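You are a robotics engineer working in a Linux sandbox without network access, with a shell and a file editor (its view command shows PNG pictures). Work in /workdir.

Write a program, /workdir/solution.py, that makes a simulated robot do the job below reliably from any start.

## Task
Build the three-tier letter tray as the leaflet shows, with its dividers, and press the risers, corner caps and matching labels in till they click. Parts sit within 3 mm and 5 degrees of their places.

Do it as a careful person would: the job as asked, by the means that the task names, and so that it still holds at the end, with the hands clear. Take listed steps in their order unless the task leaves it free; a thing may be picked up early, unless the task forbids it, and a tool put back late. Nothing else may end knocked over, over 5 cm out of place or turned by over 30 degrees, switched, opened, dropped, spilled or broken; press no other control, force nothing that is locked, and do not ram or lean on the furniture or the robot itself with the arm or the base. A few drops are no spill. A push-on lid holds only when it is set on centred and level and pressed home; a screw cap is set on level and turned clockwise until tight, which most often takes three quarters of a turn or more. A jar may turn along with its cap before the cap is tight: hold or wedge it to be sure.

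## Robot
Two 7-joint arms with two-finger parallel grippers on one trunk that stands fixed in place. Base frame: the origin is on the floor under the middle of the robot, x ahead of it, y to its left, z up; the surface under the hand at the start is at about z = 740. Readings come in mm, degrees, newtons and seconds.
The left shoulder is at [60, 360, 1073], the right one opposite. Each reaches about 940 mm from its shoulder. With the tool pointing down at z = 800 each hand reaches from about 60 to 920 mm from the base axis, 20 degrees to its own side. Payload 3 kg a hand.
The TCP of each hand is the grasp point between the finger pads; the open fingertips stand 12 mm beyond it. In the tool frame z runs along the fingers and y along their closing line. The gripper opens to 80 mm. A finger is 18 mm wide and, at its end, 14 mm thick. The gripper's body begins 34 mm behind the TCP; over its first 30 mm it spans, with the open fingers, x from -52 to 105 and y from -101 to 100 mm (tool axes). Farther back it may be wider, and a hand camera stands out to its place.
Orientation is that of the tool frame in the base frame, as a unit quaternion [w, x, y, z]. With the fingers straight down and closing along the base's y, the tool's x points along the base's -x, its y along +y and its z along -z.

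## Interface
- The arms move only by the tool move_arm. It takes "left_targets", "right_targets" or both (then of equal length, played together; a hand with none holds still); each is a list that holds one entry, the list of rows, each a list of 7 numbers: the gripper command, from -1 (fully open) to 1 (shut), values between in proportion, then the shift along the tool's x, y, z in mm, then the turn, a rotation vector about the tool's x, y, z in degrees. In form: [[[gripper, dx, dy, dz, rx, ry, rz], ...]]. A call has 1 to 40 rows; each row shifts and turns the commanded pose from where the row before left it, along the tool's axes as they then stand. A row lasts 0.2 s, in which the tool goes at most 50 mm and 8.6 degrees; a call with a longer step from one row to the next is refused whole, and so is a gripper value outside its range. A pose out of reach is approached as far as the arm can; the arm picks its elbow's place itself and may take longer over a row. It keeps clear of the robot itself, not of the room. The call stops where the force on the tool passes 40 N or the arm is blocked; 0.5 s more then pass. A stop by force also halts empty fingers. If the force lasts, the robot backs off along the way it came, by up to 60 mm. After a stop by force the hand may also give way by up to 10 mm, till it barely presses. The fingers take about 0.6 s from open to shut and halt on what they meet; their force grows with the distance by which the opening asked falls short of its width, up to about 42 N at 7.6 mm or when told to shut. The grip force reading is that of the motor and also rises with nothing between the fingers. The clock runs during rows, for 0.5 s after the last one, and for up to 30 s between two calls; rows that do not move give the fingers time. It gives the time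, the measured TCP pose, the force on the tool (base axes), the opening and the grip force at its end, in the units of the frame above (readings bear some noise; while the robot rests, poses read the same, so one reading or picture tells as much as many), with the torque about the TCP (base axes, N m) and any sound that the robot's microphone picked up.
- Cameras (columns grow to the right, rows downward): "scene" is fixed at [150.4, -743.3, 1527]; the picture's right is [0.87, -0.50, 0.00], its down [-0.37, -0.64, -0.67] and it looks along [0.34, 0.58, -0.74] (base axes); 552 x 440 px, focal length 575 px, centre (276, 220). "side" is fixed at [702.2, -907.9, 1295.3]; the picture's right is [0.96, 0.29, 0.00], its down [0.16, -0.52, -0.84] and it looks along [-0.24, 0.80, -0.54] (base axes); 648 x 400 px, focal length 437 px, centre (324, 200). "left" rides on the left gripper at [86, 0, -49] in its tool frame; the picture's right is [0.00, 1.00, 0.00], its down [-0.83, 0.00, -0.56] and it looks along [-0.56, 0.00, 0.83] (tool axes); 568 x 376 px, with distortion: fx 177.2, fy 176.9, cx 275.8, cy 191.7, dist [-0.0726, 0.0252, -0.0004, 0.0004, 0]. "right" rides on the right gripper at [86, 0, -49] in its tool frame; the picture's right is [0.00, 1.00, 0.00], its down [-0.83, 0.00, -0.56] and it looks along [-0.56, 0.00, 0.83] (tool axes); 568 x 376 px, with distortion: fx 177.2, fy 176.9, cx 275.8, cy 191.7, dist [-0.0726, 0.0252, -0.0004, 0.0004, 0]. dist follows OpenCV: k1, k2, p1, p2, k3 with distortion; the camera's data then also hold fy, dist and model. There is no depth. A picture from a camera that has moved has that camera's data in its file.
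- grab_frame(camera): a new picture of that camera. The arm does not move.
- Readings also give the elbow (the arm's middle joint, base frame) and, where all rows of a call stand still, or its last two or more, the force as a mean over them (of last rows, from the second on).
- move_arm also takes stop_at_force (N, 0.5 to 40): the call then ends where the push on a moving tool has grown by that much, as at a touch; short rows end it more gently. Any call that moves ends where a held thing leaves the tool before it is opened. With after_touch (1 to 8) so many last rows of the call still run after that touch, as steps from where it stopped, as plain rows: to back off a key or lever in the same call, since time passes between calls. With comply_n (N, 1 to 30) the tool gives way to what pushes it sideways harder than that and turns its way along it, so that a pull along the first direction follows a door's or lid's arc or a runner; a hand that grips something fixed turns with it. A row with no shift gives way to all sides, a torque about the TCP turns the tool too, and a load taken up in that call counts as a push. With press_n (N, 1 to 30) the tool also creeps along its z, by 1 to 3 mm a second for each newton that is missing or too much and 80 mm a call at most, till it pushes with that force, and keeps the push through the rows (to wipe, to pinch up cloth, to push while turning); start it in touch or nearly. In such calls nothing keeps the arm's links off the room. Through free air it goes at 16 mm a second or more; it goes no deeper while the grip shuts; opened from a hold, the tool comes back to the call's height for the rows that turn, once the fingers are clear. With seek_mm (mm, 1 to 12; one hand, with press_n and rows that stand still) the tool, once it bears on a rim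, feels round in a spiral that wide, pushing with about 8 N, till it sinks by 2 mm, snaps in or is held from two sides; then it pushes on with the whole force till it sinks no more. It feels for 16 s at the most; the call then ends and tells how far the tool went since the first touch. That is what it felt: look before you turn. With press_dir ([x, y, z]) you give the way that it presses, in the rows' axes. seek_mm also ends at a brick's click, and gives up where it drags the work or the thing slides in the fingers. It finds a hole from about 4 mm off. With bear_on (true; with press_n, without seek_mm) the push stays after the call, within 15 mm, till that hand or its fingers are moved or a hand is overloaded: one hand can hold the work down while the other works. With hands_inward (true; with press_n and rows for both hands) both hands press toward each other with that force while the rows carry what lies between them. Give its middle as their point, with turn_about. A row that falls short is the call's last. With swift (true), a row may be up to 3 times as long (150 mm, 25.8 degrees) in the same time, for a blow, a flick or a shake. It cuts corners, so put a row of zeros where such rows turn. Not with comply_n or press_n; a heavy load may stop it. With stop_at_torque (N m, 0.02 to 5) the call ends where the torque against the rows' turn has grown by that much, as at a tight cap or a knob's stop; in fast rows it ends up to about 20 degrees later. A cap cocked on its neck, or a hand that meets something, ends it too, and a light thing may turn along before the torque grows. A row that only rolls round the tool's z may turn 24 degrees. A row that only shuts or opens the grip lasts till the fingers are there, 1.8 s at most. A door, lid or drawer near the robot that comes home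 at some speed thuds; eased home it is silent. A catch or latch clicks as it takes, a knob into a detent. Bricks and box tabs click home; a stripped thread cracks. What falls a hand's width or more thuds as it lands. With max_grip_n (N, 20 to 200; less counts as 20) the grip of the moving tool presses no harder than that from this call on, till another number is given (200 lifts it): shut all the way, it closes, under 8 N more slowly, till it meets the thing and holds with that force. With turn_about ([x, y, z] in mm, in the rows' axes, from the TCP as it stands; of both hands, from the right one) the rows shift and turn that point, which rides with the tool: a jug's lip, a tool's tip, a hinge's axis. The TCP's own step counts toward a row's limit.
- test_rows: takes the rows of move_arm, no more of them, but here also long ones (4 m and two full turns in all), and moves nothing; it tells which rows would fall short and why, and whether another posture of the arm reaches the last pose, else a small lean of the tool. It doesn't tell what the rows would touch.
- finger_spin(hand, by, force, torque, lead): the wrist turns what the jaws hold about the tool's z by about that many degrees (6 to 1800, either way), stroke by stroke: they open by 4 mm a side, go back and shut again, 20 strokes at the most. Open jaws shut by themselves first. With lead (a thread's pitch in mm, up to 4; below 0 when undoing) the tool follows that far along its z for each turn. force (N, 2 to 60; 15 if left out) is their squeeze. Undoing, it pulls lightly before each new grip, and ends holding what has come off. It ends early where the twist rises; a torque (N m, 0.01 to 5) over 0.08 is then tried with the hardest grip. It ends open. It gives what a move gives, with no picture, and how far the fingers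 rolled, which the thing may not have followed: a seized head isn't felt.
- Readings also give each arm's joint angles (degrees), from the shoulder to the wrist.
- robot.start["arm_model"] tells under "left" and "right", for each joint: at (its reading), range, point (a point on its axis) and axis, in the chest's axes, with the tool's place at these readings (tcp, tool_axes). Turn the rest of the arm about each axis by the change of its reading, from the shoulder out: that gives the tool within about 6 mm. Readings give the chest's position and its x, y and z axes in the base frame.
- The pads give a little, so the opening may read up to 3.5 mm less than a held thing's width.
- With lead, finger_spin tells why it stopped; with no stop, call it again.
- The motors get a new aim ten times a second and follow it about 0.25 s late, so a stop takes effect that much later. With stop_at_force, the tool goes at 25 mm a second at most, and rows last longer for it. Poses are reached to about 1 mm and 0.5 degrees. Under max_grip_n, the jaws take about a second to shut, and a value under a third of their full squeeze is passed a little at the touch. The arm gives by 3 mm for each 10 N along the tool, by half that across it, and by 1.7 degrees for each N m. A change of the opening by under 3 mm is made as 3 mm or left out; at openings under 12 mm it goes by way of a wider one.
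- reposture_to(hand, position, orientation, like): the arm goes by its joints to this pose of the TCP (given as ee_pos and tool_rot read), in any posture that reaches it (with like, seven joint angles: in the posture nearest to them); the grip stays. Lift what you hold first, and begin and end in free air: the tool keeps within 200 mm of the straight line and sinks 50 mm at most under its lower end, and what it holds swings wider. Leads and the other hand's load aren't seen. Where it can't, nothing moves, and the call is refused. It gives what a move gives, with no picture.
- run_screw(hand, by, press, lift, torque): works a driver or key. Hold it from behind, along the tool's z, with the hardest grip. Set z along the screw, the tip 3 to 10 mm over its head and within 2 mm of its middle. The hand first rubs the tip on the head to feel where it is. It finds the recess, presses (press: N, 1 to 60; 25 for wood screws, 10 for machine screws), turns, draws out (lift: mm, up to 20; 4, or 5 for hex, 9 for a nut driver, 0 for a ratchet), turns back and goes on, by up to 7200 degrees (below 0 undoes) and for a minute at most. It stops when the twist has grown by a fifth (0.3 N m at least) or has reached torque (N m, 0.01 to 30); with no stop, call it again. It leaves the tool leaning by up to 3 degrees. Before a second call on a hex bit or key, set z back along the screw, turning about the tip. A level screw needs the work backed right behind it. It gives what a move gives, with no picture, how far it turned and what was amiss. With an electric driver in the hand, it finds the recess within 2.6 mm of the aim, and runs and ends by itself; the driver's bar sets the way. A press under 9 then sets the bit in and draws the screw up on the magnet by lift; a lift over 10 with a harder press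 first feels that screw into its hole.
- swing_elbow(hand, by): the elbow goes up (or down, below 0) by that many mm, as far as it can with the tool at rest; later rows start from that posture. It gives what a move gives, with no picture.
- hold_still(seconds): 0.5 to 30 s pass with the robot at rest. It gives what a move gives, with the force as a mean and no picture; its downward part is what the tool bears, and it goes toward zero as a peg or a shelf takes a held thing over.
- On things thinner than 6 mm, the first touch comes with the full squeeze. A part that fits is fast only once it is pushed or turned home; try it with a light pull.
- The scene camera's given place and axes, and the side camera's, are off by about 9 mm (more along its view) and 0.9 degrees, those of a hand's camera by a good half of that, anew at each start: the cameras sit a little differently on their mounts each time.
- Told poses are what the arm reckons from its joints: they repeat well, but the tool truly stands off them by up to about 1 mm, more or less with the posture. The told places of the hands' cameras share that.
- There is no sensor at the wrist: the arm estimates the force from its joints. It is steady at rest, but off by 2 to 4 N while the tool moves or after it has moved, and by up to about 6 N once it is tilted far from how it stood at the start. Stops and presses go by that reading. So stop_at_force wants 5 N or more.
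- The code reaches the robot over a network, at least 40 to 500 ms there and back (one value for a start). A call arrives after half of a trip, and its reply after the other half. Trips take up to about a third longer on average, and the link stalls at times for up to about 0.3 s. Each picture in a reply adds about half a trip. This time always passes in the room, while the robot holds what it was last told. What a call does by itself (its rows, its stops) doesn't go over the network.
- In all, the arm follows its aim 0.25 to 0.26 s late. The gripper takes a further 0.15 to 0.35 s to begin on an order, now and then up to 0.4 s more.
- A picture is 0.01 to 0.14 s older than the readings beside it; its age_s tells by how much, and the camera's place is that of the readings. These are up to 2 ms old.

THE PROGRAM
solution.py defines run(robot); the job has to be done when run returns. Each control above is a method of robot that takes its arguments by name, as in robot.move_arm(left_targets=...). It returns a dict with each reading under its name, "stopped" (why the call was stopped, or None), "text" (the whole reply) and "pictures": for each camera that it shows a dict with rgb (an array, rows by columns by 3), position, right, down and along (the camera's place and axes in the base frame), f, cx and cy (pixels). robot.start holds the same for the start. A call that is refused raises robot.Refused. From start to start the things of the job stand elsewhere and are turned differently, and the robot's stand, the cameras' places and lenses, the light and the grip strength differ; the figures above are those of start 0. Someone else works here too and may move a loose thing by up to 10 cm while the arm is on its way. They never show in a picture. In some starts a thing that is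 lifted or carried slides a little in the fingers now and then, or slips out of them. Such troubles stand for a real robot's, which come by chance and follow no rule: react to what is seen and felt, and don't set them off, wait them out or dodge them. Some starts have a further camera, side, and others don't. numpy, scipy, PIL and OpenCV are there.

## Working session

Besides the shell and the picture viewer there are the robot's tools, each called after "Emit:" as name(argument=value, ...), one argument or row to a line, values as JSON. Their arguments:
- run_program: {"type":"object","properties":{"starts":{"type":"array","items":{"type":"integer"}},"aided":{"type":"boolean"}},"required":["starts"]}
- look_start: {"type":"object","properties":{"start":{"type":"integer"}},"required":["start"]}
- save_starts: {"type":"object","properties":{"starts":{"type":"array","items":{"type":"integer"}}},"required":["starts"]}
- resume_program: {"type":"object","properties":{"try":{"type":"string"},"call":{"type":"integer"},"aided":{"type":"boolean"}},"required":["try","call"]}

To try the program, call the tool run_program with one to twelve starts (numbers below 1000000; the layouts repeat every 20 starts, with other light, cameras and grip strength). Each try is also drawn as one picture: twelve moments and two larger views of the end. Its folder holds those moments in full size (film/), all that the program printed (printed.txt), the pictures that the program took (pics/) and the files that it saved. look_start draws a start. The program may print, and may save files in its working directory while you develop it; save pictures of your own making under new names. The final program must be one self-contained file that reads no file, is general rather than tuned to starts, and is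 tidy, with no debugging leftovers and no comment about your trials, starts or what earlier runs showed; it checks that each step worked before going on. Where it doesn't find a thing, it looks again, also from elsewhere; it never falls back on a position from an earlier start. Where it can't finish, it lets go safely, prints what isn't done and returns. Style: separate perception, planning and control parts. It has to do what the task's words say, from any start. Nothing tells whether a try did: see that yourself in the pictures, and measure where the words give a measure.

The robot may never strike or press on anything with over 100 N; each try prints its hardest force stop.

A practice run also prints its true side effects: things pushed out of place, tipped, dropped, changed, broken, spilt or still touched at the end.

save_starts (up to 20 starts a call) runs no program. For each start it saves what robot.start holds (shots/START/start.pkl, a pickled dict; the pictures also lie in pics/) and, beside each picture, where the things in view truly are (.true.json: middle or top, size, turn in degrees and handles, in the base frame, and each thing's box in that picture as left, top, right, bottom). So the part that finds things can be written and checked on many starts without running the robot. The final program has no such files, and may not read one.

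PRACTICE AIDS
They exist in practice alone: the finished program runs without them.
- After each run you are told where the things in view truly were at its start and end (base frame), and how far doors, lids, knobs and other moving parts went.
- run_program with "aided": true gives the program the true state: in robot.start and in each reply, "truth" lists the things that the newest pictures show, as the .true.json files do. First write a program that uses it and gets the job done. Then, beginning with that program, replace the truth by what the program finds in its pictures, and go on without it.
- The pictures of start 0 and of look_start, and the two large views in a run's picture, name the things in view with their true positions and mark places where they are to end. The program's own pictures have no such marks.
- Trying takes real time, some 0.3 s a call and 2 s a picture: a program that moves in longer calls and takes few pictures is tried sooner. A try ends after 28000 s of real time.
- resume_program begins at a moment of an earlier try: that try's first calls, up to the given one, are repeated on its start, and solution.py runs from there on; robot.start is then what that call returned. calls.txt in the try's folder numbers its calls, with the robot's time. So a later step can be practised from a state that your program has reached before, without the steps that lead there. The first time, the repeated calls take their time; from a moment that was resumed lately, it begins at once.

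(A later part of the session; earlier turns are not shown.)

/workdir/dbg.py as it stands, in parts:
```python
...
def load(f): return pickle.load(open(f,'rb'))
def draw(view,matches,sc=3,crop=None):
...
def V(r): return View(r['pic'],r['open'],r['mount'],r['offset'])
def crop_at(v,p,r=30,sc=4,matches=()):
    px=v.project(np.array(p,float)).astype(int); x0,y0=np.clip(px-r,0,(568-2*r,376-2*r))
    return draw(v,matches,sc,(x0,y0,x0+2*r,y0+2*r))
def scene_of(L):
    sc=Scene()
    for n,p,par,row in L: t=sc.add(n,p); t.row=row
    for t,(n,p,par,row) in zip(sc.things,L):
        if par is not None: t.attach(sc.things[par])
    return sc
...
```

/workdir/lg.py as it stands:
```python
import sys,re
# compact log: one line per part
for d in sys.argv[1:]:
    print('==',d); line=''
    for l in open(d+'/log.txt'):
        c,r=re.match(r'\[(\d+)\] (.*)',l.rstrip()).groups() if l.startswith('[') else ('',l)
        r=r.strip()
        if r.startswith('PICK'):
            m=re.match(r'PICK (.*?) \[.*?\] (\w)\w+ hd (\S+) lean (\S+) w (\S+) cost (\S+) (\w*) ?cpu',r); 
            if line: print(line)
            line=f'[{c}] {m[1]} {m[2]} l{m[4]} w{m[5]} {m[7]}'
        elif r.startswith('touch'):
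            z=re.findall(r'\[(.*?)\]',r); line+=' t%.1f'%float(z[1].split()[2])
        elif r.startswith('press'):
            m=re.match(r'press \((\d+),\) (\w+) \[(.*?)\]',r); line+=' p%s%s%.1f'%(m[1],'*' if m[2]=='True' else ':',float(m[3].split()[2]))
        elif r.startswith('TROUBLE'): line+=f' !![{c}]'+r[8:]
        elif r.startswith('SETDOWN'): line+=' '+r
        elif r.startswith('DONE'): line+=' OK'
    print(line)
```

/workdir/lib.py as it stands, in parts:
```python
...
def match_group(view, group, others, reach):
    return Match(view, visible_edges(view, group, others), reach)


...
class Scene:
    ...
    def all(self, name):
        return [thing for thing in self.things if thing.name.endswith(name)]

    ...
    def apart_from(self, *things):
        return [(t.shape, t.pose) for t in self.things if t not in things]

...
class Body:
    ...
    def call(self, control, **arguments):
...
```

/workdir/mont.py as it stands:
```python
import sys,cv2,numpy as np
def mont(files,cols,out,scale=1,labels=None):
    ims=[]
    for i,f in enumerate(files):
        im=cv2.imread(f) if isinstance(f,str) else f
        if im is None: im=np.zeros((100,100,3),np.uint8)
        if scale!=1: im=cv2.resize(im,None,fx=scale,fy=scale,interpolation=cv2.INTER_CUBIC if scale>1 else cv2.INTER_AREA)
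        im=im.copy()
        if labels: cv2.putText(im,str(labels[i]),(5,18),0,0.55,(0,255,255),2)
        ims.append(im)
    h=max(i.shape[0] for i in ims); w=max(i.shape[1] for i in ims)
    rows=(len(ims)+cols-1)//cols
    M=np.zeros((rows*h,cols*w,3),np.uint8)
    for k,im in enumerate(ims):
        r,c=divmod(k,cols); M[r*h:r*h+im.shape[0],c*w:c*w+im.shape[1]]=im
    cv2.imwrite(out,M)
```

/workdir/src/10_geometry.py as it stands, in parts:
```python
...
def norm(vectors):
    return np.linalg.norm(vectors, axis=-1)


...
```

Emit:
run_program(
  starts=[0,2,3,4,5,6,8,10,18,19],
  aided=true,
)

```text
start 0: the program ran to its end; ended at 1627 s after 799 calls; force stops 0; side effects: none; picture: runs/022_start0/film.png
truly, at the start (base frame, mm): teal letter tray middle [540.0, -30.0, 756.0], turned -90.0 degrees; orange letter tray middle [617.0, 400.0, 755.0], turned 33.0 degrees; cream letter tray middle [451.0, -414.0, 755.0], turned -173.0 degrees; tray divider middle [578.0, 177.0, 765.0], turned 0.0 degrees; tray divider middle [578.0, -237.0, 765.0], turned 0.0 degrees; aluminium riser middle [375.0, 123.0, 777.0], turned -90.0 degrees; aluminium riser middle [375.0, -183.0, 777.0], turned -90.0 degrees; aluminium riser middle [425.0, 123.0, 777.0], turned -90.0 degrees; aluminium riser middle [425.0, -183.0, 777.0], turned -90.0 degrees; teal label tab middle [372.0, 177.0, 760.0], turned 0.0 degrees; aluminium riser middle [475.0, 123.0, 777.0], turned -90.0 degrees; aluminium riser middle [475.0, -183.0, 777.0], turned -90.0 degrees; aluminium riser middle [525.0, 123.0, 777.0], turned -90.0 degrees; aluminium riser middle [525.0, -183.0, 777.0], turned -90.0 degrees; orange label tab middle [372.0, -237.0, 760.0], turned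 0.0 degrees; corner cap middle [575.0, 123.0, 756.0], turned -90.0 degrees
truly, at the end (base frame, mm): teal letter tray middle [538.0, -29.0, 756.0], turned -91.0 degrees; orange letter tray middle [537.0, -29.0, 829.0], turned -91.0 degrees; cream letter tray middle [536.0, -29.0, 901.0], turned -91.0 degrees; tray divider middle [578.0, 177.0, 765.0], turned 0.0 degrees; tray divider middle [578.0, -237.0, 765.0], turned 0.0 degrees; aluminium riser middle [446.0, 60.0, 795.0], turned -91.0 degrees; aluminium riser middle [444.0, -116.0, 795.0], turned 121.0 degrees; aluminium riser middle [445.0, 61.0, 867.0], turned -61.0 degrees; aluminium riser middle [443.0, -115.0, 867.0], turned -122.0 degrees; teal label tab middle [427.0, -28.0, 762.0], turned -90.0 degrees; aluminium riser middle [641.0, 58.0, 867.0], turned -44.0 degrees; aluminium riser middle [639.0, -118.0, 867.0], turned -1.0 degrees; aluminium riser middle [642.0, 58.0, 795.0], turned -105.0 degrees; aluminium riser middle [640.0, -118.0, 795.0], turned 150.0 degrees; orange label tab middle [427.0, -27.0, 834.0], turned 90.0 degrees; corner cap middle [575.0, 123.0, 756.0], turned -90.0 degrees
cream label: the cream label does not find its seat
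cream label: the fingers missed the cream label
cream label: the left arm fell short
cream label: the fingers missed the cream label
cream label: the left arm fell short
cream label: the fingers missed the cream label
cream label: the fingers missed the cream label
Not finished, because the cream label could not be fitted. Left to fit: cream label, cap, cap, cap, cap, divider, divider

start 2: the program ran to its end; ended at 1576 s after 794 calls; force stops 0; side effects: none; picture: runs/022_start2/film.png
truly, at the start (base frame, mm): teal letter tray middle [490.0, 70.0, 756.0], turned -90.0 degrees; orange letter tray middle [507.0, 461.0, 755.0], turned -162.0 degrees; cream letter tray middle [503.0, -370.0, 755.0], turned 7.0 degrees; tray divider middle [534.0, 269.0, 765.0], turned -4.0 degrees; tray divider middle [528.0, -137.0, 765.0], turned 0.0 degrees; aluminium riser middle [327.0, 229.0, 777.0], turned -94.0 degrees; aluminium riser middle [325.0, -83.0, 777.0], turned -90.0 degrees; aluminium riser middle [377.0, 225.0, 777.0], turned -94.0 degrees; aluminium riser middle [375.0, -83.0, 777.0], turned -90.0 degrees; teal label tab middle [328.0, 283.0, 760.0], turned -4.0 degrees; aluminium riser middle [427.0, 222.0, 777.0], turned -94.0 degrees; aluminium riser middle [425.0, -83.0, 777.0], turned -90.0 degrees; aluminium riser middle [477.0, 218.0, 777.0], turned -94.0 degrees; aluminium riser middle [475.0, -83.0, 777.0], turned -90.0 degrees; orange label tab middle [322.0, -137.0, 760.0], turned 0.0 degrees; corner cap middle [527.0, 215.0, 756.0], turned -94.0 degrees
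truly, at the end (base frame, mm): teal letter tray middle [490.0, 70.0, 756.0], turned -89.0 degrees; orange letter tray middle [490.0, 70.0, 829.0], turned -89.0 degrees; cream letter tray middle [489.0, 70.0, 901.0], turned -89.0 degrees; tray divider middle [464.0, 69.0, 909.0], turned -89.0 degrees; tray divider middle [534.0, 71.0, 909.0], turned 91.0 degrees; aluminium riser middle [591.0, 160.0, 867.0], turned -104.0 degrees; aluminium riser middle [399.0, -20.0, 795.0], turned -118.0 degrees; aluminium riser middle [395.0, 156.0, 867.0], turned -175.0 degrees; aluminium riser middle [399.0, -20.0, 867.0], turned -45.0 degrees; teal label tab middle [379.0, 68.0, 762.0], turned -88.0 degrees; aluminium riser middle [591.0, 160.0, 795.0], turned 75.0 degrees; aluminium riser middle [595.0, -16.0, 867.0], turned 0.0 degrees; aluminium riser middle [395.0, 156.0, 795.0], turned 91.0 degrees; aluminium riser middle [595.0, -16.0, 795.0], turned -74.0 degrees; orange label tab middle [380.0, 68.0, 834.0], turned 91.0 degrees; corner cap middle [591.0, 160.0, 918.0], turned -14.0 degrees
teal label: the cap is not where it was

start 3: the program ran to its end; ended at 1175 s after 653 calls; force stops 0; side effects: none; picture: runs/022_start3/film.png
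truly, at the start (base frame, mm): teal letter tray middle [527.0, -24.0, 756.0], turned -93.0 degrees; orange letter tray middle [647.0, 389.0, 755.0], turned -72.0 degrees; cream letter tray middle [476.0, -473.0, 755.0], turned 113.0 degrees; tray divider middle [589.0, 171.0, 765.0], turned 0.0 degrees; tray divider middle [582.0, -226.0, 765.0], turned 0.0 degrees; aluminium riser middle [386.0, 119.0, 777.0], turned -90.0 degrees; aluminium riser middle [380.0, -172.0, 777.0], turned -90.0 degrees; aluminium riser middle [436.0, 118.0, 777.0], turned -90.0 degrees; aluminium riser middle [430.0, -172.0, 777.0], turned -90.0 degrees; teal label tab middle [383.0, 173.0, 760.0], turned 0.0 degrees; aluminium riser middle [486.0, 118.0, 777.0], turned -90.0 degrees; aluminium riser middle [480.0, -172.0, 777.0], turned -90.0 degrees; aluminium riser middle [536.0, 117.0, 777.0], turned -90.0 degrees; aluminium riser middle [530.0, -172.0, 777.0], turned -90.0 degrees; orange label tab middle [376.0, -226.0, 760.0], turned 0.0 degrees; corner cap middle [552.0, 211.0, 749.0], turned 59.0 degrees
truly, at the end (base frame, mm): teal letter tray middle [527.0, -22.0, 756.0], turned -94.0 degrees; orange letter tray middle [527.0, -22.0, 829.0], turned -94.0 degrees; cream letter tray middle [527.0, -22.0, 901.0], turned -94.0 degrees; tray divider middle [502.0, -21.0, 909.0], turned -94.0 degrees; tray divider middle [572.0, -26.0, 909.0], turned 86.0 degrees; aluminium riser middle [440.0, 72.0, 795.0], turned -65.0 degrees; aluminium riser middle [428.0, -103.0, 795.0], turned 177.0 degrees; aluminium riser middle [624.0, -117.0, 867.0], turned -93.0 degrees; aluminium riser middle [441.0, 73.0, 867.0], turned 56.0 degrees; teal label tab middle [417.0, -14.0,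 762.0], turned 86.0 degrees; aluminium riser middle [636.0, 58.0, 867.0], turned -35.0 degrees; aluminium riser middle [428.0, -103.0, 867.0], turned -154.0 degrees; aluminium riser middle [636.0, 58.0, 795.0], turned 132.0 degrees; aluminium riser middle [623.0, -117.0, 795.0], turned 41.0 degrees; orange label tab middle [417.0, -14.0, 834.0], turned 86.0 degrees; corner cap middle [636.0, 58.0, 918.0], turned -20.0 degrees
cream tray: the cream tray is not where it was

start 4: the program ran to its end; ended at 638 s after 361 calls; force stops 0; side effects: none; picture: runs/022_start4/film.png
truly, at the start (base frame, mm): teal letter tray middle [490.0, 70.0, 756.0], turned -90.0 degrees; orange letter tray middle [493.0, 456.0, 755.0], turned -92.0 degrees; cream letter tray middle [458.0, -336.0, 755.0], turned -7.0 degrees; tray divider middle [534.0, 260.0, 765.0], turned 1.0 degrees; tray divider middle [528.0, -137.0, 765.0], turned 0.0 degrees; aluminium riser middle [332.0, 202.0, 777.0], turned -89.0 degrees; aluminium riser middle [325.0, -83.0, 777.0], turned -90.0 degrees; aluminium riser middle [382.0, 203.0, 777.0], turned -89.0 degrees; aluminium riser middle [375.0, -83.0, 777.0], turned -90.0 degrees; teal label tab middle [328.0, 256.0, 760.0], turned 1.0 degrees; aluminium riser middle [432.0, 204.0, 777.0], turned -89.0 degrees; aluminium riser middle [425.0, -83.0, 777.0], turned -90.0 degrees; aluminium riser middle [482.0, 205.0, 777.0], turned -89.0 degrees; aluminium riser middle [475.0, -83.0, 777.0], turned -90.0 degrees; orange label tab middle [322.0, -137.0, 760.0], turned 0.0 degrees; corner cap middle [524.0, 325.0, 749.0], turned -96.0 degrees
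truly, at the end (base frame, mm): teal letter tray middle [491.0, 72.0, 756.0], turned -91.0 degrees; orange letter tray middle [491.0, 72.0, 829.0], turned -91.0 degrees; cream letter tray middle [458.0, -336.0, 755.0], turned -7.0 degrees; tray divider middle [534.0, 260.0, 765.0], turned 1.0 degrees; tray divider middle [528.0, -137.0, 765.0], turned 0.0 degrees; aluminium riser middle [401.0, 162.0, 867.0], turned -166.0 degrees; aluminium riser middle [396.0, -14.0, 795.0], turned -136.0 degrees; aluminium riser middle [382.0, 203.0, 777.0], turned -89.0 degrees; aluminium riser middle [596.0, 157.0, 795.0], turned 40.0 degrees; teal label tab middle [381.0, 75.0, 762.0], turned -91.0 degrees; aluminium riser middle [597.0, 157.0, 867.0], turned -47.0 degrees; aluminium riser middle [396.0, -14.0, 867.0], turned -92.0 degrees; aluminium riser middle [400.0, 162.0, 795.0], turned 178.0 degrees; aluminium riser middle [592.0, -19.0, 795.0], turned -76.0 degrees; orange label tab middle [381.0, 74.0, 834.0], turned 88.0 degrees; corner cap middle [525.0, -83.0, 756.0], turned -90.0 degrees
riser: the riser is not where it was
riser: no riser could be taken from where it was
riser: no riser could be taken from where it was
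riser: no riser could be taken from where it was
riser: no riser could be taken from where it was
riser: no riser could be taken from where it was
riser: no riser could be taken from where it was
riser: no riser could be taken from where it was
Not finished, because the riser could not be fitted. Left to fit: riser, cream tray, cream label, cap, cap, cap, cap, divider, divider

start 5: the program ran to its end; ended at 1118 s after 627 calls; force stops 0; side effects: none; picture: runs/022_start5/film.png
truly, at the start (base frame, mm): teal letter tray middle [490.0, 20.0, 756.0], turned -90.0 degrees; orange letter tray middle [478.0, 436.0, 755.0], turned 33.0 degrees; cream letter tray middle [410.0, -366.0, 755.0], turned -74.0 degrees; tray divider middle [534.0, 208.0, 765.0], turned -2.0 degrees; tray divider middle [528.0, -187.0, 765.0], turned 0.0 degrees; aluminium riser middle [330.0, 161.0, 777.0], turned -92.0 degrees; aluminium riser middle [325.0, -133.0, 777.0], turned -90.0 degrees; aluminium riser middle [380.0, 159.0, 777.0], turned -92.0 degrees; aluminium riser middle [375.0, -133.0, 777.0], turned -90.0 degrees; teal label tab middle [328.0, 215.0, 760.0], turned -2.0 degrees; aluminium riser middle [429.0, 158.0, 777.0], turned -92.0 degrees; aluminium riser middle [425.0, -133.0, 777.0], turned -90.0 degrees; aluminium riser middle [479.0, 156.0, 777.0], turned -92.0 degrees; aluminium riser middle [475.0, -133.0, 777.0], turned -90.0 degrees; orange label tab middle [322.0, -187.0, 760.0], turned 0.0 degrees; corner cap middle [440.0, 257.0, 749.0], turned -40.0 degrees
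truly, at the end (base frame, mm): teal letter tray middle [488.0, 23.0, 756.0], turned -92.0 degrees; orange letter tray middle [489.0, 23.0, 829.0], turned -91.0 degrees; cream letter tray middle [490.0, 23.0, 901.0], turned -91.0 degrees; tray divider middle [535.0, 22.0, 909.0], turned -91.0 degrees; tray divider middle [465.0, 24.0, 909.0], turned 88.0 degrees; aluminium riser middle [398.0, 113.0, 795.0], turned -62.0 degrees; aluminium riser middle [594.0, 108.0, 867.0], turned -122.0 degrees; aluminium riser middle [399.0, 113.0, 867.0], turned -47.0 degrees; teal label tab middle [378.0, 26.0, 762.0], turned -92.0 degrees; aluminium riser middle [590.0, -68.0, 867.0], turned -46.0 degrees; aluminium riser middle [394.0, -62.0, 867.0], turned -166.0 degrees; aluminium riser middle [594.0, 108.0, 795.0], turned -107.0 degrees; aluminium riser middle [589.0, -68.0, 795.0], turned -77.0 degrees; corner cap middle [395.0, -62.0, 918.0], turned -146.0 degrees; corner cap middle [595.0, 108.0, 918.0], turned -137.0 degrees; corner cap middle [399.0, 113.0, 918.0], turned -142.0 degrees
orange tray: the orange tray is not where it was

start 6: the program ran to its end; ended at 843 s after 452 calls; force stops 0; side effects: none; picture: runs/022_start6/film.png
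truly, at the start (base frame, mm): teal letter tray middle [490.0, 20.0, 756.0], turned -87.0 degrees; orange letter tray middle [504.0, 480.0, 755.0], turned 130.0 degrees; cream letter tray middle [439.0, -376.0, 755.0], turned 74.0 degrees; tray divider middle [527.0, 230.0, 765.0], turned 1.0 degrees; tray divider middle [528.0, -187.0, 765.0], turned 0.0 degrees; aluminium riser middle [325.0, 174.0, 777.0], turned -89.0 degrees; aluminium riser middle [325.0, -133.0, 777.0], turned -90.0 degrees; aluminium riser middle [375.0, 174.0, 777.0], turned -89.0 degrees; aluminium riser middle [375.0, -133.0, 777.0], turned -90.0 degrees; teal label tab middle [321.0, 228.0, 760.0], turned 1.0 degrees; aluminium riser middle [425.0, 175.0, 777.0], turned -89.0 degrees; aluminium riser middle [425.0, -133.0, 777.0], turned -90.0 degrees; aluminium riser middle [475.0, 176.0, 777.0], turned -89.0 degrees; aluminium riser middle [475.0, -133.0, 777.0], turned -90.0 degrees; orange label tab middle [322.0, -187.0, 760.0], turned 0.0 degrees; corner cap middle [454.0, 285.0, 749.0], turned 38.0 degrees
truly, at the end (base frame, mm): teal letter tray middle [490.0, 20.0, 756.0], turned -86.0 degrees; orange letter tray middle [490.0, 20.0, 829.0], turned -86.0 degrees; cream letter tray middle [490.0, 20.0, 901.0], turned -86.0 degrees; tray divider middle [527.0, 230.0, 765.0], turned 1.0 degrees; tray divider middle [528.0, -187.0, 765.0], turned 0.0 degrees; aluminium riser middle [587.0, 115.0, 867.0], turned -116.0 degrees; aluminium riser middle [403.0, -74.0, 867.0], turned -116.0 degrees; aluminium riser middle [391.0, 102.0, 867.0], turned -86.0 degrees; aluminium riser middle [598.0, -61.0, 867.0], turned -161.0 degrees; teal label tab middle [380.0, 13.0, 762.0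], turned -87.0 degrees; aluminium riser middle [587.0, 114.0, 795.0], turned -146.0 degrees; aluminium riser middle [598.0, -61.0, 795.0], turned -86.0 degrees; aluminium riser middle [391.0, 102.0, 795.0], turned -177.0 degrees; aluminium riser middle [403.0, -74.0, 795.0], turned -116.0 degrees; orange label tab middle [380.0, 13.0, 834.0], turned -86.0 degrees; corner cap middle [454.0, 285.0, 749.0], turned 38.0 degrees
cream label: the part slipped out of the fingers
cream label: no cream label could be taken from where it was
cream label: no cream label could be taken from where it was
cream label: no cream label could be taken from where it was
cream label: no cream label could be taken from where it was
cream label: no cream label could be taken from where it was
cream label: no cream label could be taken from where it was
Not finished, because the cream label could not be fitted. Left to fit: cream label, cap, cap, cap, cap, divider, divider

start 8: the program ran to its end; ended at 1407 s after 607 calls; force stops 0; side effects: none; picture: runs/022_start8/film.png
truly, at the start (base frame, mm): teal letter tray middle [490.0, 70.0, 756.0], turned -90.0 degrees; orange letter tray middle [511.0, 505.0, 755.0], turned 71.0 degrees; cream letter tray middle [427.0, -389.0, 755.0], turned 122.0 degrees; tray divider middle [528.0, 277.0, 765.0], turned 0.0 degrees; tray divider middle [528.0, -137.0, 765.0], turned 0.0 degrees; aluminium riser middle [325.0, 223.0, 777.0], turned -90.0 degrees; aluminium riser middle [325.0, -83.0, 777.0], turned -90.0 degrees; aluminium riser middle [375.0, 223.0, 777.0], turned -90.0 degrees; aluminium riser middle [375.0, -83.0, 777.0], turned -90.0 degrees; teal label tab middle [322.0, 277.0, 760.0], turned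 0.0 degrees; aluminium riser middle [425.0, 223.0, 777.0], turned -90.0 degrees; aluminium riser middle [425.0, -83.0, 777.0], turned -90.0 degrees; aluminium riser middle [475.0, 223.0, 777.0], turned -90.0 degrees; aluminium riser middle [475.0, -83.0, 777.0], turned -90.0 degrees; orange label tab middle [322.0, -137.0, 760.0], turned 0.0 degrees; corner cap middle [508.0, 322.0, 749.0], turned -95.0 degrees
truly, at the end (base frame, mm): teal letter tray middle [489.0, 69.0, 756.0], turned -89.0 degrees; orange letter tray middle [490.0, 69.0, 829.0], turned -89.0 degrees; cream letter tray middle [490.0, 69.0, 901.0], turned -89.0 degrees; tray divider middle [527.0, 277.0, 765.0], turned 0.0 degrees; tray divider middle [528.0, -137.0, 765.0], turned 0.0 degrees; aluminium riser middle [592.0, 159.0, 867.0], turned -104.0 degrees; aluminium riser middle [398.0, -20.0, 795.0], turned -58.0 degrees; aluminium riser middle [396.0, 156.0, 867.0], turned -89.0 degrees; aluminium riser middle [398.0, -20.0, 867.0], turned -120.0 degrees; teal label tab middle [379.0, 68.0, 762.0], turned -90.0 degrees; aluminium riser middle [591.0, 159.0, 795.0], turned -134.0 degrees; aluminium riser middle [594.0, -17.0, 867.0], turned 0.0 degrees; aluminium riser middle [395.0, 156.0, 795.0], turned -58.0 degrees; aluminium riser middle [594.0, -17.0, 795.0], turned -89.0 degrees; orange label tab middle [379.0, 68.0, 834.0], turned 91.0 degrees; corner cap middle [399.0, -21.0, 918.0], turned 175.0 degrees
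teal label: the part slipped out of the fingers
cap: the fingers missed the cap
cap: no cap could be taken from where it was
cap: no cap could be taken from where it was
cap: no cap could be taken from where it was
cap: no cap could be taken from where it was
cap: no cap could be taken from where it was
cap: no cap could be taken from where it was
Not finished, because the cap could not be fitted. Left to fit: cap, divider, divider

start 10: the program ran to its end; ended at 522 s after 321 calls; force stops 1, the hardest at 40 N; side effects: tray label low is still touched; picture: runs/022_start10/film.png
truly, at the start (base frame, mm): teal letter tray middle [519.0, 16.0, 756.0], turned -81.0 degrees; orange letter tray middle [577.0, 415.0, 755.0], turned -109.0 degrees; cream letter tray middle [432.0, -450.0, 755.0], turned -8.0 degrees; tray divider middle [528.0, 227.0, 765.0], turned 0.0 degrees; tray divider middle [528.0, -187.0, 765.0], turned 0.0 degrees; aluminium riser middle [325.0, 173.0, 777.0], turned -90.0 degrees; aluminium riser middle [325.0, -133.0, 777.0], turned -90.0 degrees; aluminium riser middle [375.0, 173.0, 777.0], turned -90.0 degrees; aluminium riser middle [375.0, -133.0, 777.0], turned -90.0 degrees; teal label tab middle [322.0, 227.0, 760.0], turned 0.0 degrees; aluminium riser middle [425.0, 173.0, 777.0], turned -90.0 degrees; aluminium riser middle [425.0, -133.0, 777.0], turned -90.0 degrees; aluminium riser middle [475.0, 173.0, 777.0], turned -90.0 degrees; aluminium riser middle [475.0, -133.0, 777.0], turned -90.0 degrees; orange label tab middle [322.0, -187.0, 760.0], turned 0.0 degrees; corner cap middle [507.0, 255.0, 749.0], turned -63.0 degrees
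truly, at the end (base frame, mm): teal letter tray middle [520.0, 17.0, 756.0], turned -81.0 degrees; orange letter tray middle [577.0, 415.0, 755.0], turned -109.0 degrees; cream letter tray middle [432.0, -450.0, 755.0], turned -8.0 degrees; tray divider middle [527.0, 227.0, 765.0], turned 0.0 degrees; tray divider middle [528.0, -187.0, 765.0], turned 0.0 degrees; aluminium riser middle [324.0, 173.0, 777.0], turned -90.0 degrees; aluminium riser middle [325.0, -133.0, 777.0], turned -90.0 degrees; aluminium riser middle [374.0, 173.0, 777.0], turned -90.0 degrees; aluminium riser middle [375.0, -133.0, 777.0], turned -90.0 degrees; teal label tab middle [368.0, 113.0, 819.0], turned 28.0 degrees; aluminium riser middle [424.0, 173.0, 777.0], turned -90.0 degrees; aluminium riser middle [425.0, -133.0, 777.0], turned -90.0 degrees; aluminium riser middle [474.0, 173.0, 777.0], turned -90.0 degrees; aluminium riser middle [475.0, -133.0, 777.0], turned -90.0 degrees; orange label tab middle [322.0, -187.0, 760.0], turned 0.0 degrees; corner cap middle [507.0, 255.0, 749.0], turned -63.0 degrees
teal label: the teal label does not find its seat
teal label: the left arm fell short
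teal label: there is no room to set the teal label down
teal label: there is no room to set the teal label down
teal label: there is no room to set the teal label down
teal label: there is no room to set the teal label down
teal label: there is no room to set the teal label down
Not finished, because the teal label could not be fitted. Left to fit: teal label, riser, riser, riser, riser, orange tray, orange label, riser, riser, riser, riser, cream tray, cream label, cap, cap, cap, cap, divider, divider

start 18: the program ran to its end; ended at 1114 s after 608 calls; force stops 0; side effects: none; picture: runs/022_start18/film.png
truly, at the start (base frame, mm): teal letter tray middle [473.0, 17.0, 756.0], turned -94.0 degrees; orange letter tray middle [399.0, 400.0, 755.0], turned -175.0 degrees; cream letter tray middle [427.0, -412.0, 755.0], turned -19.0 degrees; tray divider middle [528.0, 227.0, 765.0], turned 0.0 degrees; tray divider middle [528.0, -187.0, 765.0], turned 0.0 degrees; aluminium riser middle [325.0, 173.0, 777.0], turned -90.0 degrees; aluminium riser middle [325.0, -133.0, 777.0], turned -90.0 degrees; aluminium riser middle [375.0, 173.0, 777.0], turned -90.0 degrees; aluminium riser middle [375.0, -133.0, 777.0], turned -90.0 degrees; teal label tab middle [322.0, 227.0, 760.0], turned 0.0 degrees; aluminium riser middle [425.0, 173.0, 777.0], turned -90.0 degrees; aluminium riser middle [425.0, -133.0, 777.0], turned -90.0 degrees; aluminium riser middle [475.0, 173.0, 777.0], turned -90.0 degrees; aluminium riser middle [475.0, -133.0, 777.0], turned -90.0 degrees; orange label tab middle [322.0, -187.0, 760.0], turned 0.0 degrees; corner cap middle [525.0, 173.0, 756.0], turned -90.0 degrees
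truly, at the end (base frame, mm): teal letter tray middle [471.0, 19.0, 756.0], turned -95.0 degrees; orange letter tray middle [472.0, 19.0, 829.0], turned -95.0 degrees; cream letter tray middle [472.0, 19.0, 901.0], turned -95.0 degrees; tray divider middle [448.0, 21.0, 909.0], turned -95.0 degrees; tray divider middle [517.0, 15.0, 909.0], turned 85.0 degrees; aluminium riser middle [388.0, 115.0, 867.0], turned -65.0 degrees; aluminium riser middle [371.0, -60.0, 795.0], turned -155.0 degrees; aluminium riser middle [567.0, -78.0, 867.0], turned -95.0 degrees; aluminium riser middle [372.0, -61.0, 867.0], turned -140.0 degrees; teal label tab middle [361.0, 29.0, 762.0], turned -95.0 degrees; aluminium riser middle [582.0, 97.0, 795.0], turned 23.0 degrees; aluminium riser middle [583.0, 97.0, 867.0], turned -126.0 degrees; aluminium riser middle [387.0, 115.0, 795.0], turned 176.0 degrees; aluminium riser middle [566.0, -78.0, 795.0], turned -96.0 degrees; orange label tab middle [362.0, 29.0, 834.0], turned 84.0 degrees; corner cap middle [567.0, -78.0, 918.0], turned -27.0 degrees
orange tray: the orange tray is not where it was

start 19: the program ran to its end; ended at 1117 s after 535 calls; force stops 0; side effects: none; picture: runs/022_start19/film.png
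truly, at the start (base frame, mm): teal letter tray middle [525.0, 53.0, 756.0], turned 87.0 degrees; orange letter tray middle [524.0, 485.0, 755.0], turned 38.0 degrees; cream letter tray middle [462.0, -315.0, 755.0], turned 106.0 degrees; tray divider middle [528.0, 277.0, 765.0], turned 0.0 degrees; tray divider middle [528.0, -137.0, 765.0], turned 0.0 degrees; aluminium riser middle [325.0, 223.0, 777.0], turned -90.0 degrees; aluminium riser middle [325.0, -83.0, 777.0], turned -90.0 degrees; aluminium riser middle [375.0, 223.0, 777.0], turned -90.0 degrees; aluminium riser middle [375.0, -83.0, 777.0], turned -90.0 degrees; teal label tab middle [322.0, 277.0, 760.0], turned 0.0 degrees; aluminium riser middle [425.0, 223.0, 777.0], turned -90.0 degrees; aluminium riser middle [425.0, -83.0, 777.0], turned -90.0 degrees; aluminium riser middle [475.0, 223.0, 777.0], turned -90.0 degrees; aluminium riser middle [475.0, -83.0, 777.0], turned -90.0 degrees; orange label tab middle [322.0, -137.0, 760.0], turned 0.0 degrees; corner cap middle [493.0, 192.0, 749.0], turned -86.0 degrees
truly, at the end (base frame, mm): teal letter tray middle [524.0, 60.0, 756.0], turned 82.0 degrees; orange letter tray middle [525.0, 60.0, 829.0], turned 82.0 degrees; cream letter tray middle [525.0, 61.0, 901.0], turned 82.0 degrees; tray divider middle [528.0, 277.0, 765.0], turned 0.0 degrees; tray divider middle [528.0, -137.0, 765.0], turned 0.0 degrees; aluminium riser middle [434.0, 161.0, 867.0], turned 111.0 degrees; aluminium riser middle [411.0, -13.0, 867.0], turned -127.0 degrees; aluminium riser middle [629.0, 135.0, 867.0], turned 143.0 degrees; aluminium riser middle [605.0, -39.0, 867.0], turned -82.0 degrees; teal label tab middle [634.0, 45.0, 762.0], turned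 82.0 degrees; aluminium riser middle [434.0, 161.0, 795.0], turned -113.0 degrees; aluminium riser middle [410.0, -13.0, 795.0], turned 37.0 degrees; aluminium riser middle [628.0, 135.0, 795.0], turned -144.0 degrees; aluminium riser middle [604.0, -40.0, 795.0], turned 33.0 degrees; orange label tab middle [634.0, 46.0, 834.0], turned 82.0 degrees; corner cap middle [440.0, 349.0, 749.0], turned -87.0 degrees
orange tray: the orange tray is not where it was
cream label: the part slipped out of the fingers
cream label: no cream label could be taken from where it was
cream label: no cream label could be taken from where it was
cream label: no cream label could be taken from where it was
cream label: no cream label could be taken from where it was
cream label: no cream label could be taken from where it was
cream label: no cream label could be taken from where it was
Not finished, because the cream label could not be fitted. Left to fit: cream label, cap, cap, cap, cap, divider, divider
```

```bash
cd /workdir; python lg.py runs/022_start* | grep -v "riser . l0 w13.1  t[-0-2].[0-9] p21\*[-0-9.]* OK\|tray . l0 w2.8  t[-0-2].[0-9] p8:[-0-9.]* OK" | sed 's/ p1[27]:[5-9].[0-9]//g' | cut -c1-200
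```

```text
== runs/022_start0
[51] teal label l l0 w47.0  t7.0 p12:4.4 t7.2 p12*0.1 OK
[241] orange label r l0 w4.1  t7.8 p12*-0.1 OK
[414] cream label l l0 w4.1  t4.3 p12:4.0 t5.2 p12:4.6 t4.9 p12:4.8 t4.9 p12:4.5 t5.5 t5.4 p12:4.9 t5.5 t5.5 p17:4.0 t5.9 p17:3.9 t8.9 t7.8 t8.1 t6.9 p17:4.2 t9.0 p17:4.9 !![623]the cream label does n
[642] cream label l l0 w4.1  !![650]the fingers missed the cream label !![665]the left arm fell short
[679] cream label l l0 w4.1  !![690]the fingers missed the cream label !![705]the left arm fell short
[719] cream label l l0 w4.1  !![727]the fingers missed the cream label
[789] cream label l l0 w4.1  !![797]the fingers missed the cream label !![797]the cream label could not be fitted
== runs/022_start10
[55] teal label l l0 w47.0  t-4.6 p18:-6.5 p23:-6.4 p28:-6.6 t-5.6 p18:-6.4 p23:-6.4 p28:-6.2 t-4.2 p18:-6.2 p23:-6.2 p28:-6.4 t-5.2 p18:-6.2 p23:-6.4 p28:-6.3 t-5.1 p18:-6.4 p23:-6.3 p28:-6.2 t-4.5 p
== runs/022_start18
[59] teal label l l0 w47.0  t1.4 p18*-0.3 OK
[198] orange tray l l0 w2.8  !![200]the orange tray is not where it was
[244] orange label r l0 w4.1  t7.0 p12:1.1 p18*-0.1 OK
[363] riser l l12 w13.1  t0.8 p21*-0.7 OK
[393] cream tray r l0 w2.8  t-0.2 p8:-0.4 OK
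[422] cream label l l24 w4.1  t7.4 p12*0.1 OK
[447] cap r l12 w16.7  t1.2 p12*-0.2 OK
[477] cap r l12 w16.7  t0.2 p12*-1.1 OK
[501] cap l l0 w16.7  t0.5 p12*-1.0 OK
[532] cap l l12 w16.7  t1.1 p12*-0.1 OK
[556] divider l l0 w2.3  t-0.4 p8:-0.8 OK
[584] divider r l0 w2.3  t0.9 p8:0.8 OK
== runs/022_start19
[55] cap l l24 w16.7  SETDOWN cap [440. 350. 748.] t765.1
[96] teal label l l0 w47.0  t0.9 p18*-0.6 OK
[150] riser l l0 w13.1  t7.5 t7.3 t7.6 t1.2 p21*-0.6 OK
[218] riser r l0 w13.1  t7.3 p12:1.6 p21*0.2 OK
[277] orange tray l l0 w2.8  !![279]the orange tray is not where it was
[293] orange tray l l0 w2.8  t3.3 p8:0.1 OK
[322] orange label l l0 w47.0  t7.5 p12*0.3 OK
[406] riser r l0 w13.1  t6.3 p12:0.9 p21*-0.1 OK
[442] riser l l0 w13.1  t6.8 p12:0.9 p21*-0.4 OK
[506] cream label l l0 w4.1  !![516]the part slipped out of the fingers !![535]no cream label could be taken from where it was !![535]no cream label could be taken from where it was !![535]no cream la
== runs/022_start2
[51] cap r l12 w18.0  !![53]the cap is not where it was
[75] cap r l24 w16.7  SETDOWN cap [ 420. -210.  748.] t765.0
[106] teal label l l0 w47.0  t7.5 p12:1.4 p18*0.3 OK
[268] orange label r l0 w4.1  t1.1 p18*-0.2 OK
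[376] riser r l0 w13.1  t6.8 p12:1.0 p21*-0.2 OK
[409] cream tray r l0 w2.8  t3.7 p8:2.7 OK
[437] cream label l l0 w4.1  t7.2 p12:1.4 p18*0.5 OK
[469] cap r l0 w16.7  t1.4 p12*0.6 OK
[497] cap r l0 w16.7  t0.8 p12*-0.4 OK
[526] cap l l12 w16.7  t1.2 p12*-0.1 OK
[554] cap l l24 w16.7  t0.7 p12*-0.4 OK
[583] divider l l0 w2.3  t1.2 p8:1.1 OK
[607] divider r l0 w2.3  t21.2 p8:18.2 t22.6 p8:22.0 t22.2 p8:21.8 t22.4 p8:20.9 t22.2 p8:21.7 t22.7 p8:22.0 t21.4 p8:19.8 t21.1 p8:20.1 t22.7 p8:22.7 t21.0 p8:20.1 t21.5 p8:20.1 t23.4 p8:23.2 t-0.1 p
== runs/022_start3
[59] teal label l l0 w47.0  t1.3 p18*-0.0 OK
[146] riser l l0 w13.1  t6.4 p12:1.1 p21*-0.1 OK
[238] orange label r l0 w4.1  t6.9 p12:1.1 p18*-0.0 OK
[324] riser l l12 w13.1  t0.8 p21*-0.5 OK
[354] riser l l24 w13.1  t0.6 p21*-0.9 OK
[378] cream tray r l0 w2.8  !![380]the cream tray is not where it was
[420] cream label l l0 w47.0  t7.2 t1.2 p18*-0.2 OK
[461] cap r l0 w16.7  t0.7 p12*-0.8 OK
[490] cap r l0 w16.7  t1.9 p12*0.7 OK
[519] cap l l0 w16.7  t0.7 p12*-0.8 OK
[546] cap l l12 w16.7  t1.6 p12*0.2 OK
[570] divider l l0 w2.3  t24.3 p8:23.2 t23.6 p8:21.8 t1.4 p8:0.2 OK
[627] divider r l0 w2.3  t0.2 p8:0.1 OK
== runs/022_start4
[47] teal label l l0 w47.0  t1.3 p18*0.0 OK
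[176] orange tray l l0 w2.8  t-0.4 p8:-0.6 OK
[205] orange label r l0 w4.1  t10.5 p12:10.1 t7.1 t6.7 p12:0.4 p18*-0.8 OK
[293] riser r l0 w13.1  !![295]the riser is not where it was
[333] riser l l24 w13.1  t5.9 p12*-0.4 OK !![361]no riser could be taken from where it was !![361]no riser could be taken from where it was !![361]no riser could be taken from where it was !![361]no r
== runs/022_start5
[53] teal label l l0 w47.0  t1.1 p18*-0.3 OK
[108] riser r l0 w13.1  t6.8 p12:1.0 p21*-0.5 OK
[197] orange tray l l0 w2.8  !![199]the orange tray is not where it was
[213] orange tray l l0 w2.8  t-0.1 p8:-0.8 OK
[242] orange label r l0 w4.1  t7.3 t1.7 p18*0.2 OK
[340] riser l l24 w13.1  t0.3 p21*-1.1 OK !![366]the left arm fell short
[368] riser l l24 w13.1  t7.4 p12:0.8 p21*-0.6 OK
[428] cream label l l0 w47.0  t1.2 p18*0.1 OK
[458] cap l l12 w16.7  t0.6 p12*-0.7 OK
[483] cap l l0 w16.7  t-0.1 p12*-1.2 OK
[510] cap r l12 w16.7  t1.1 p12:0.9 p18*0.1 OK
[541] cap r l12 w16.7  t0.9 p12*-0.3 OK
[571] divider r l0 w2.3  t0.9 p8:0.5 OK
[600] divider l l0 w2.3  t-1.3 p8:-2.0 OK
== runs/022_start6
[65] cap l l14 w16.7  SETDOWN cap [580. 312. 747.] t757.4
[96] teal label l l0 w47.0  t7.3 p12:0.9 p18*-0.1 OK
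[236] orange tray l l0 w2.8  t3.4 p8:1.3 OK
[268] orange label r l0 w47.0  t7.2 p12:1.0 p18*-0.1 OK
[419] cream label l l0 w4.1  !![433]the part slipped out of the fingers !![452]no cream label could be taken from where it was !![452]no cream label could be taken from where it was !![452]no cream la
== runs/022_start8
[67] cap r l24 w16.7  SETDOWN cap [ 520. -210.  748.] t765.5
[98] cap r l12 w16.7  SETDOWN cap [ 600. -210.  752.] !![107]the part slipped out of the fingers
[127] teal label l l0 w47.0  t6.7 p12:0.7 p18*-0.5 OK
[189] riser r l0 w13.1  t5.7 p12:0.2 p21*-1.1 OK
[302] orange label r l0 w4.1  t0.6 p18*-0.4 OK
[387] riser l l0 w13.1  t5.8 p12:0.4 p21*-0.8 OK
[470] cream label l l0 w4.1  t7.1 p12:1.2 p18*0.3 OK
[500] cap l l0 w16.7  t0.5 p12*-0.7 OK
[525] cap l l0 w16.7  t0.2 p12*-1.5 OK
[551] cap r l0 w16.7  t1.1 p12*-0.7 OK
[580] cap r l14 w16.7  !![588]the fingers missed the cap !![607]no cap could be taken from where it was !![607]no cap could be taken from where it was !![607]no cap could be taken from where it was !!
```

```bash
cd /workdir && awk -F'[][]' '$2>=55 && $2<=100' runs/022_start10/log.txt | cut -c1-130 | grep -v "press" | head -12; tail -12 runs/022_start10/log.txt | cut -c1-250;  awk -F'[][]' '$2>=414 && $2<=470' runs/022_start0/log.txt | cut -c1-130 | grep -v "press"; awk -F'[][]' '$2>=620 && $2<=670' runs/022_start0/log.txt | cut -c1-200
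```

```text
[55] PICK teal label [321. 227. 746.] left hd -90 lean 0 w 47.0 cost 7.2  cpu 19
[57]   refit rack [-0.01 -0.07  0.    0.    0.    0.13] 0.87 1209
[62]   closed 47.2 [ 0.31  0.3  -1.3 ]
[65]   held teal label [-20.84  -0.64 -10.75  -0.32 -53.75   0.71] 0.70 149 0.98 True
[65]   refit teal tray [-1.08 -0.34  0.    0.    0.   -0.07] 0.88 305
[75]   touch [-0.03  0.25  9.49] -> [-0.52 -0.34 -4.61] lean 54 False
[84]   held teal label [-0.48 -0.06 -0.69  0.11  0.01  0.04] 0.99 182 0.99 True
[84]   refit teal tray [0.39 0.31 0.   0.   0.   0.09] 0.82 379
[93]   touch [-0.01 -0.29  8.23] -> [-0.27 -0.65 -5.57] lean 54 False
[320] TROUBLE the teal label does not find its seat
[320] SETDOWN teal label [340. 310. 740.]
[321]   # ['left hand out of reach, approached as far as the arm can: row 18 (row 18: joint 3, 7 at its end (1 is at the shoulder); short by 4.0 mm and 4.0 degrees)']
[321] TROUBLE the left arm fell short
[321] TROUBLE there is no room to set the teal label down
[321] TROUBLE there is no room to set the teal label down
[321] TROUBLE there is no room to set the teal label down
[321] TROUBLE there is no room to set the teal label down
[321] TROUBLE there is no room to set the teal label down
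[321] TROUBLE the teal label could not be fitted
[321] TROUBLE there is no room to set the teal label down
[321] TROUBLE there is no room to set the teal label down
[414] PICK cream label [451. 178. 746.] left hd 0 lean 0 w 4.1 cost 2.3  cpu 95
[416]   refit rack [ 4.59 -0.8   0.    0.    0.    0.01] 0.87 541
[421]   closed 4.1 [ 0.27  0.4  -0.5 ]
[424]   held cream label [ 0.31  0.07  4.14 -0.14  0.53 -0.08] 0.72 126 0.84 True
[424]   refit cream tray [-0.64  0.7   0.    0.    0.   -0.07] 0.91 294
[435]   touch [-0.06  0.32  8.56] -> [0.24 0.43 4.26] lean 0 True
[440]   held cream label [ 0.1   0.01 -0.04 -0.13  0.28  0.04] 0.92 161 0.92 True
[440]   refit cream tray [ 0.03  0.33  0.    0.    0.   -0.06] 0.84 251
[446]   touch [0.05 0.29 9.22] -> [0.11 0.65 5.23] lean 0 True
[451]   held cream label [ 0.   -0.05 -0.04  0.04  0.07 -0.12] 0.53 92 0.54 True
[451]   refit cream tray [-0.06 -0.34  0.    0.    0.    0.03] 0.89 262
[462]   touch [0.83 0.51 9.63] -> [0.82 0.81 4.93] lean 0 True
[467]   held cream label [0.13 0.12 0.08 0.34 0.16 0.07] 0.60 105 0.62 True
[467]   refit cream tray [ 0.16  0.08  0.    0.    0.   -0.06] 0.85 249
[620]   touch [-2.23 -0.12  9.02] -> [-2.16 -0.05  9.02] lean 4 True
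[622]   press (17,) False [-2.23  0.96  4.92]
[623] TROUBLE the cream label does not find its seat
[623] SETDOWN cream label [420. 270. 740.]
[625]   touch [419.9 270.  779.3] -> [420.4 270.  765.8] lean 4 True
[639]   refit rack [-0.   -0.04  0.    0.    0.   -0.02] 1.00 174
[639]   refit rack [-4.78  0.5   0.    0.    0.    0.07] 0.91 1355
[642] PICK cream label [372. 178. 746.] left hd 0 lean 0 w 4.1 cost 0.1  cpu 108
[644]   refit rack [-0.17 -0.49  0.    0.    0.    0.02] 0.82 538
[649]   closed 0.0 [-0.02  0.25 -0.4 ]
[650] TROUBLE the fingers missed the cream label
[661]   refit rack [ 0.55  0.38  0.    0.    0.   -0.1 ] 1.00 351
[661]   refit rack [0.71 0.73 0.   0.   0.   0.07] 0.92 1364
[661]   likely [[278.0, 212.0, 742.0], [278.0, -92.0, 743.0], [487.0, -108.0, 891.0], [451.0, -75.0, 891.0]]
[665]   # ['left hand out of reach, approached as far as the arm can: row 10 (row 10: joint 4 at its end (1 is at the shoulder); short by 16.0 mm and 0.0 degrees)']
[665] TROUBLE the left arm fell short
```

```bash
cd /workdir && cat > sh.py <<'EOF'
# sh.py [-r radius] [-s scale] run/start:call[:name or x,y,z] ... -> v/a.png, the believed scene drawn on the left
from dbg import *
import sys,glob
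a=sys.argv[1:]; R,SC,COLS=60,3,2
while a[0].startswith('-'):
    k,x=a[:2]; a=a[2:]
    if k=='-r': R=int(x)
    if k=='-s': SC=int(x)
    if k=='-c': COLS=int(x)
ims=[]
for spec in a:
    d,c,*w=spec.split(':'); d='runs/'+d.replace('/','_start')
    f=min(glob.glob(d+'/v*.pkl'),key=lambda f:abs(int(f[-8:-4])-int(c))); r=load(f); sc=scene_of(r['scene']); v=V(r)
    if w and w[0][0].isdigit(): p=np.array(eval(w[0]),float)
    elif w and w[0]!='all': p=min(sc.all(w[0].replace('_',' ')),key=lambda t:norm(t.middle-v.tool[:3,3])).middle
    else: p=v.tool[:3,3]
    ms=[match_group(v,[(t.shape,t.pose)],sc.apart_from(t),2) for t in sc.things]
    if w and w[0]=='all': ims.append(draw(v,ms,SC))
    else: ims.append(np.hstack([crop_at(v,p,R,SC,ms),crop_at(v,p,R,SC)]))
while len(ims)%COLS and len(ims)>1: ims.append(ims[0]*0)
cv2.imwrite('v/a.png',np.vstack([np.hstack(ims[k:k+COLS]) for k in range(0,len(ims),COLS)]))
EOF
python sh.py -r 75 -s 2 022/10:57 022/10:68 022/10:85 022/0:424 022/0:438 022/0:455
```

```text
(no output)
```

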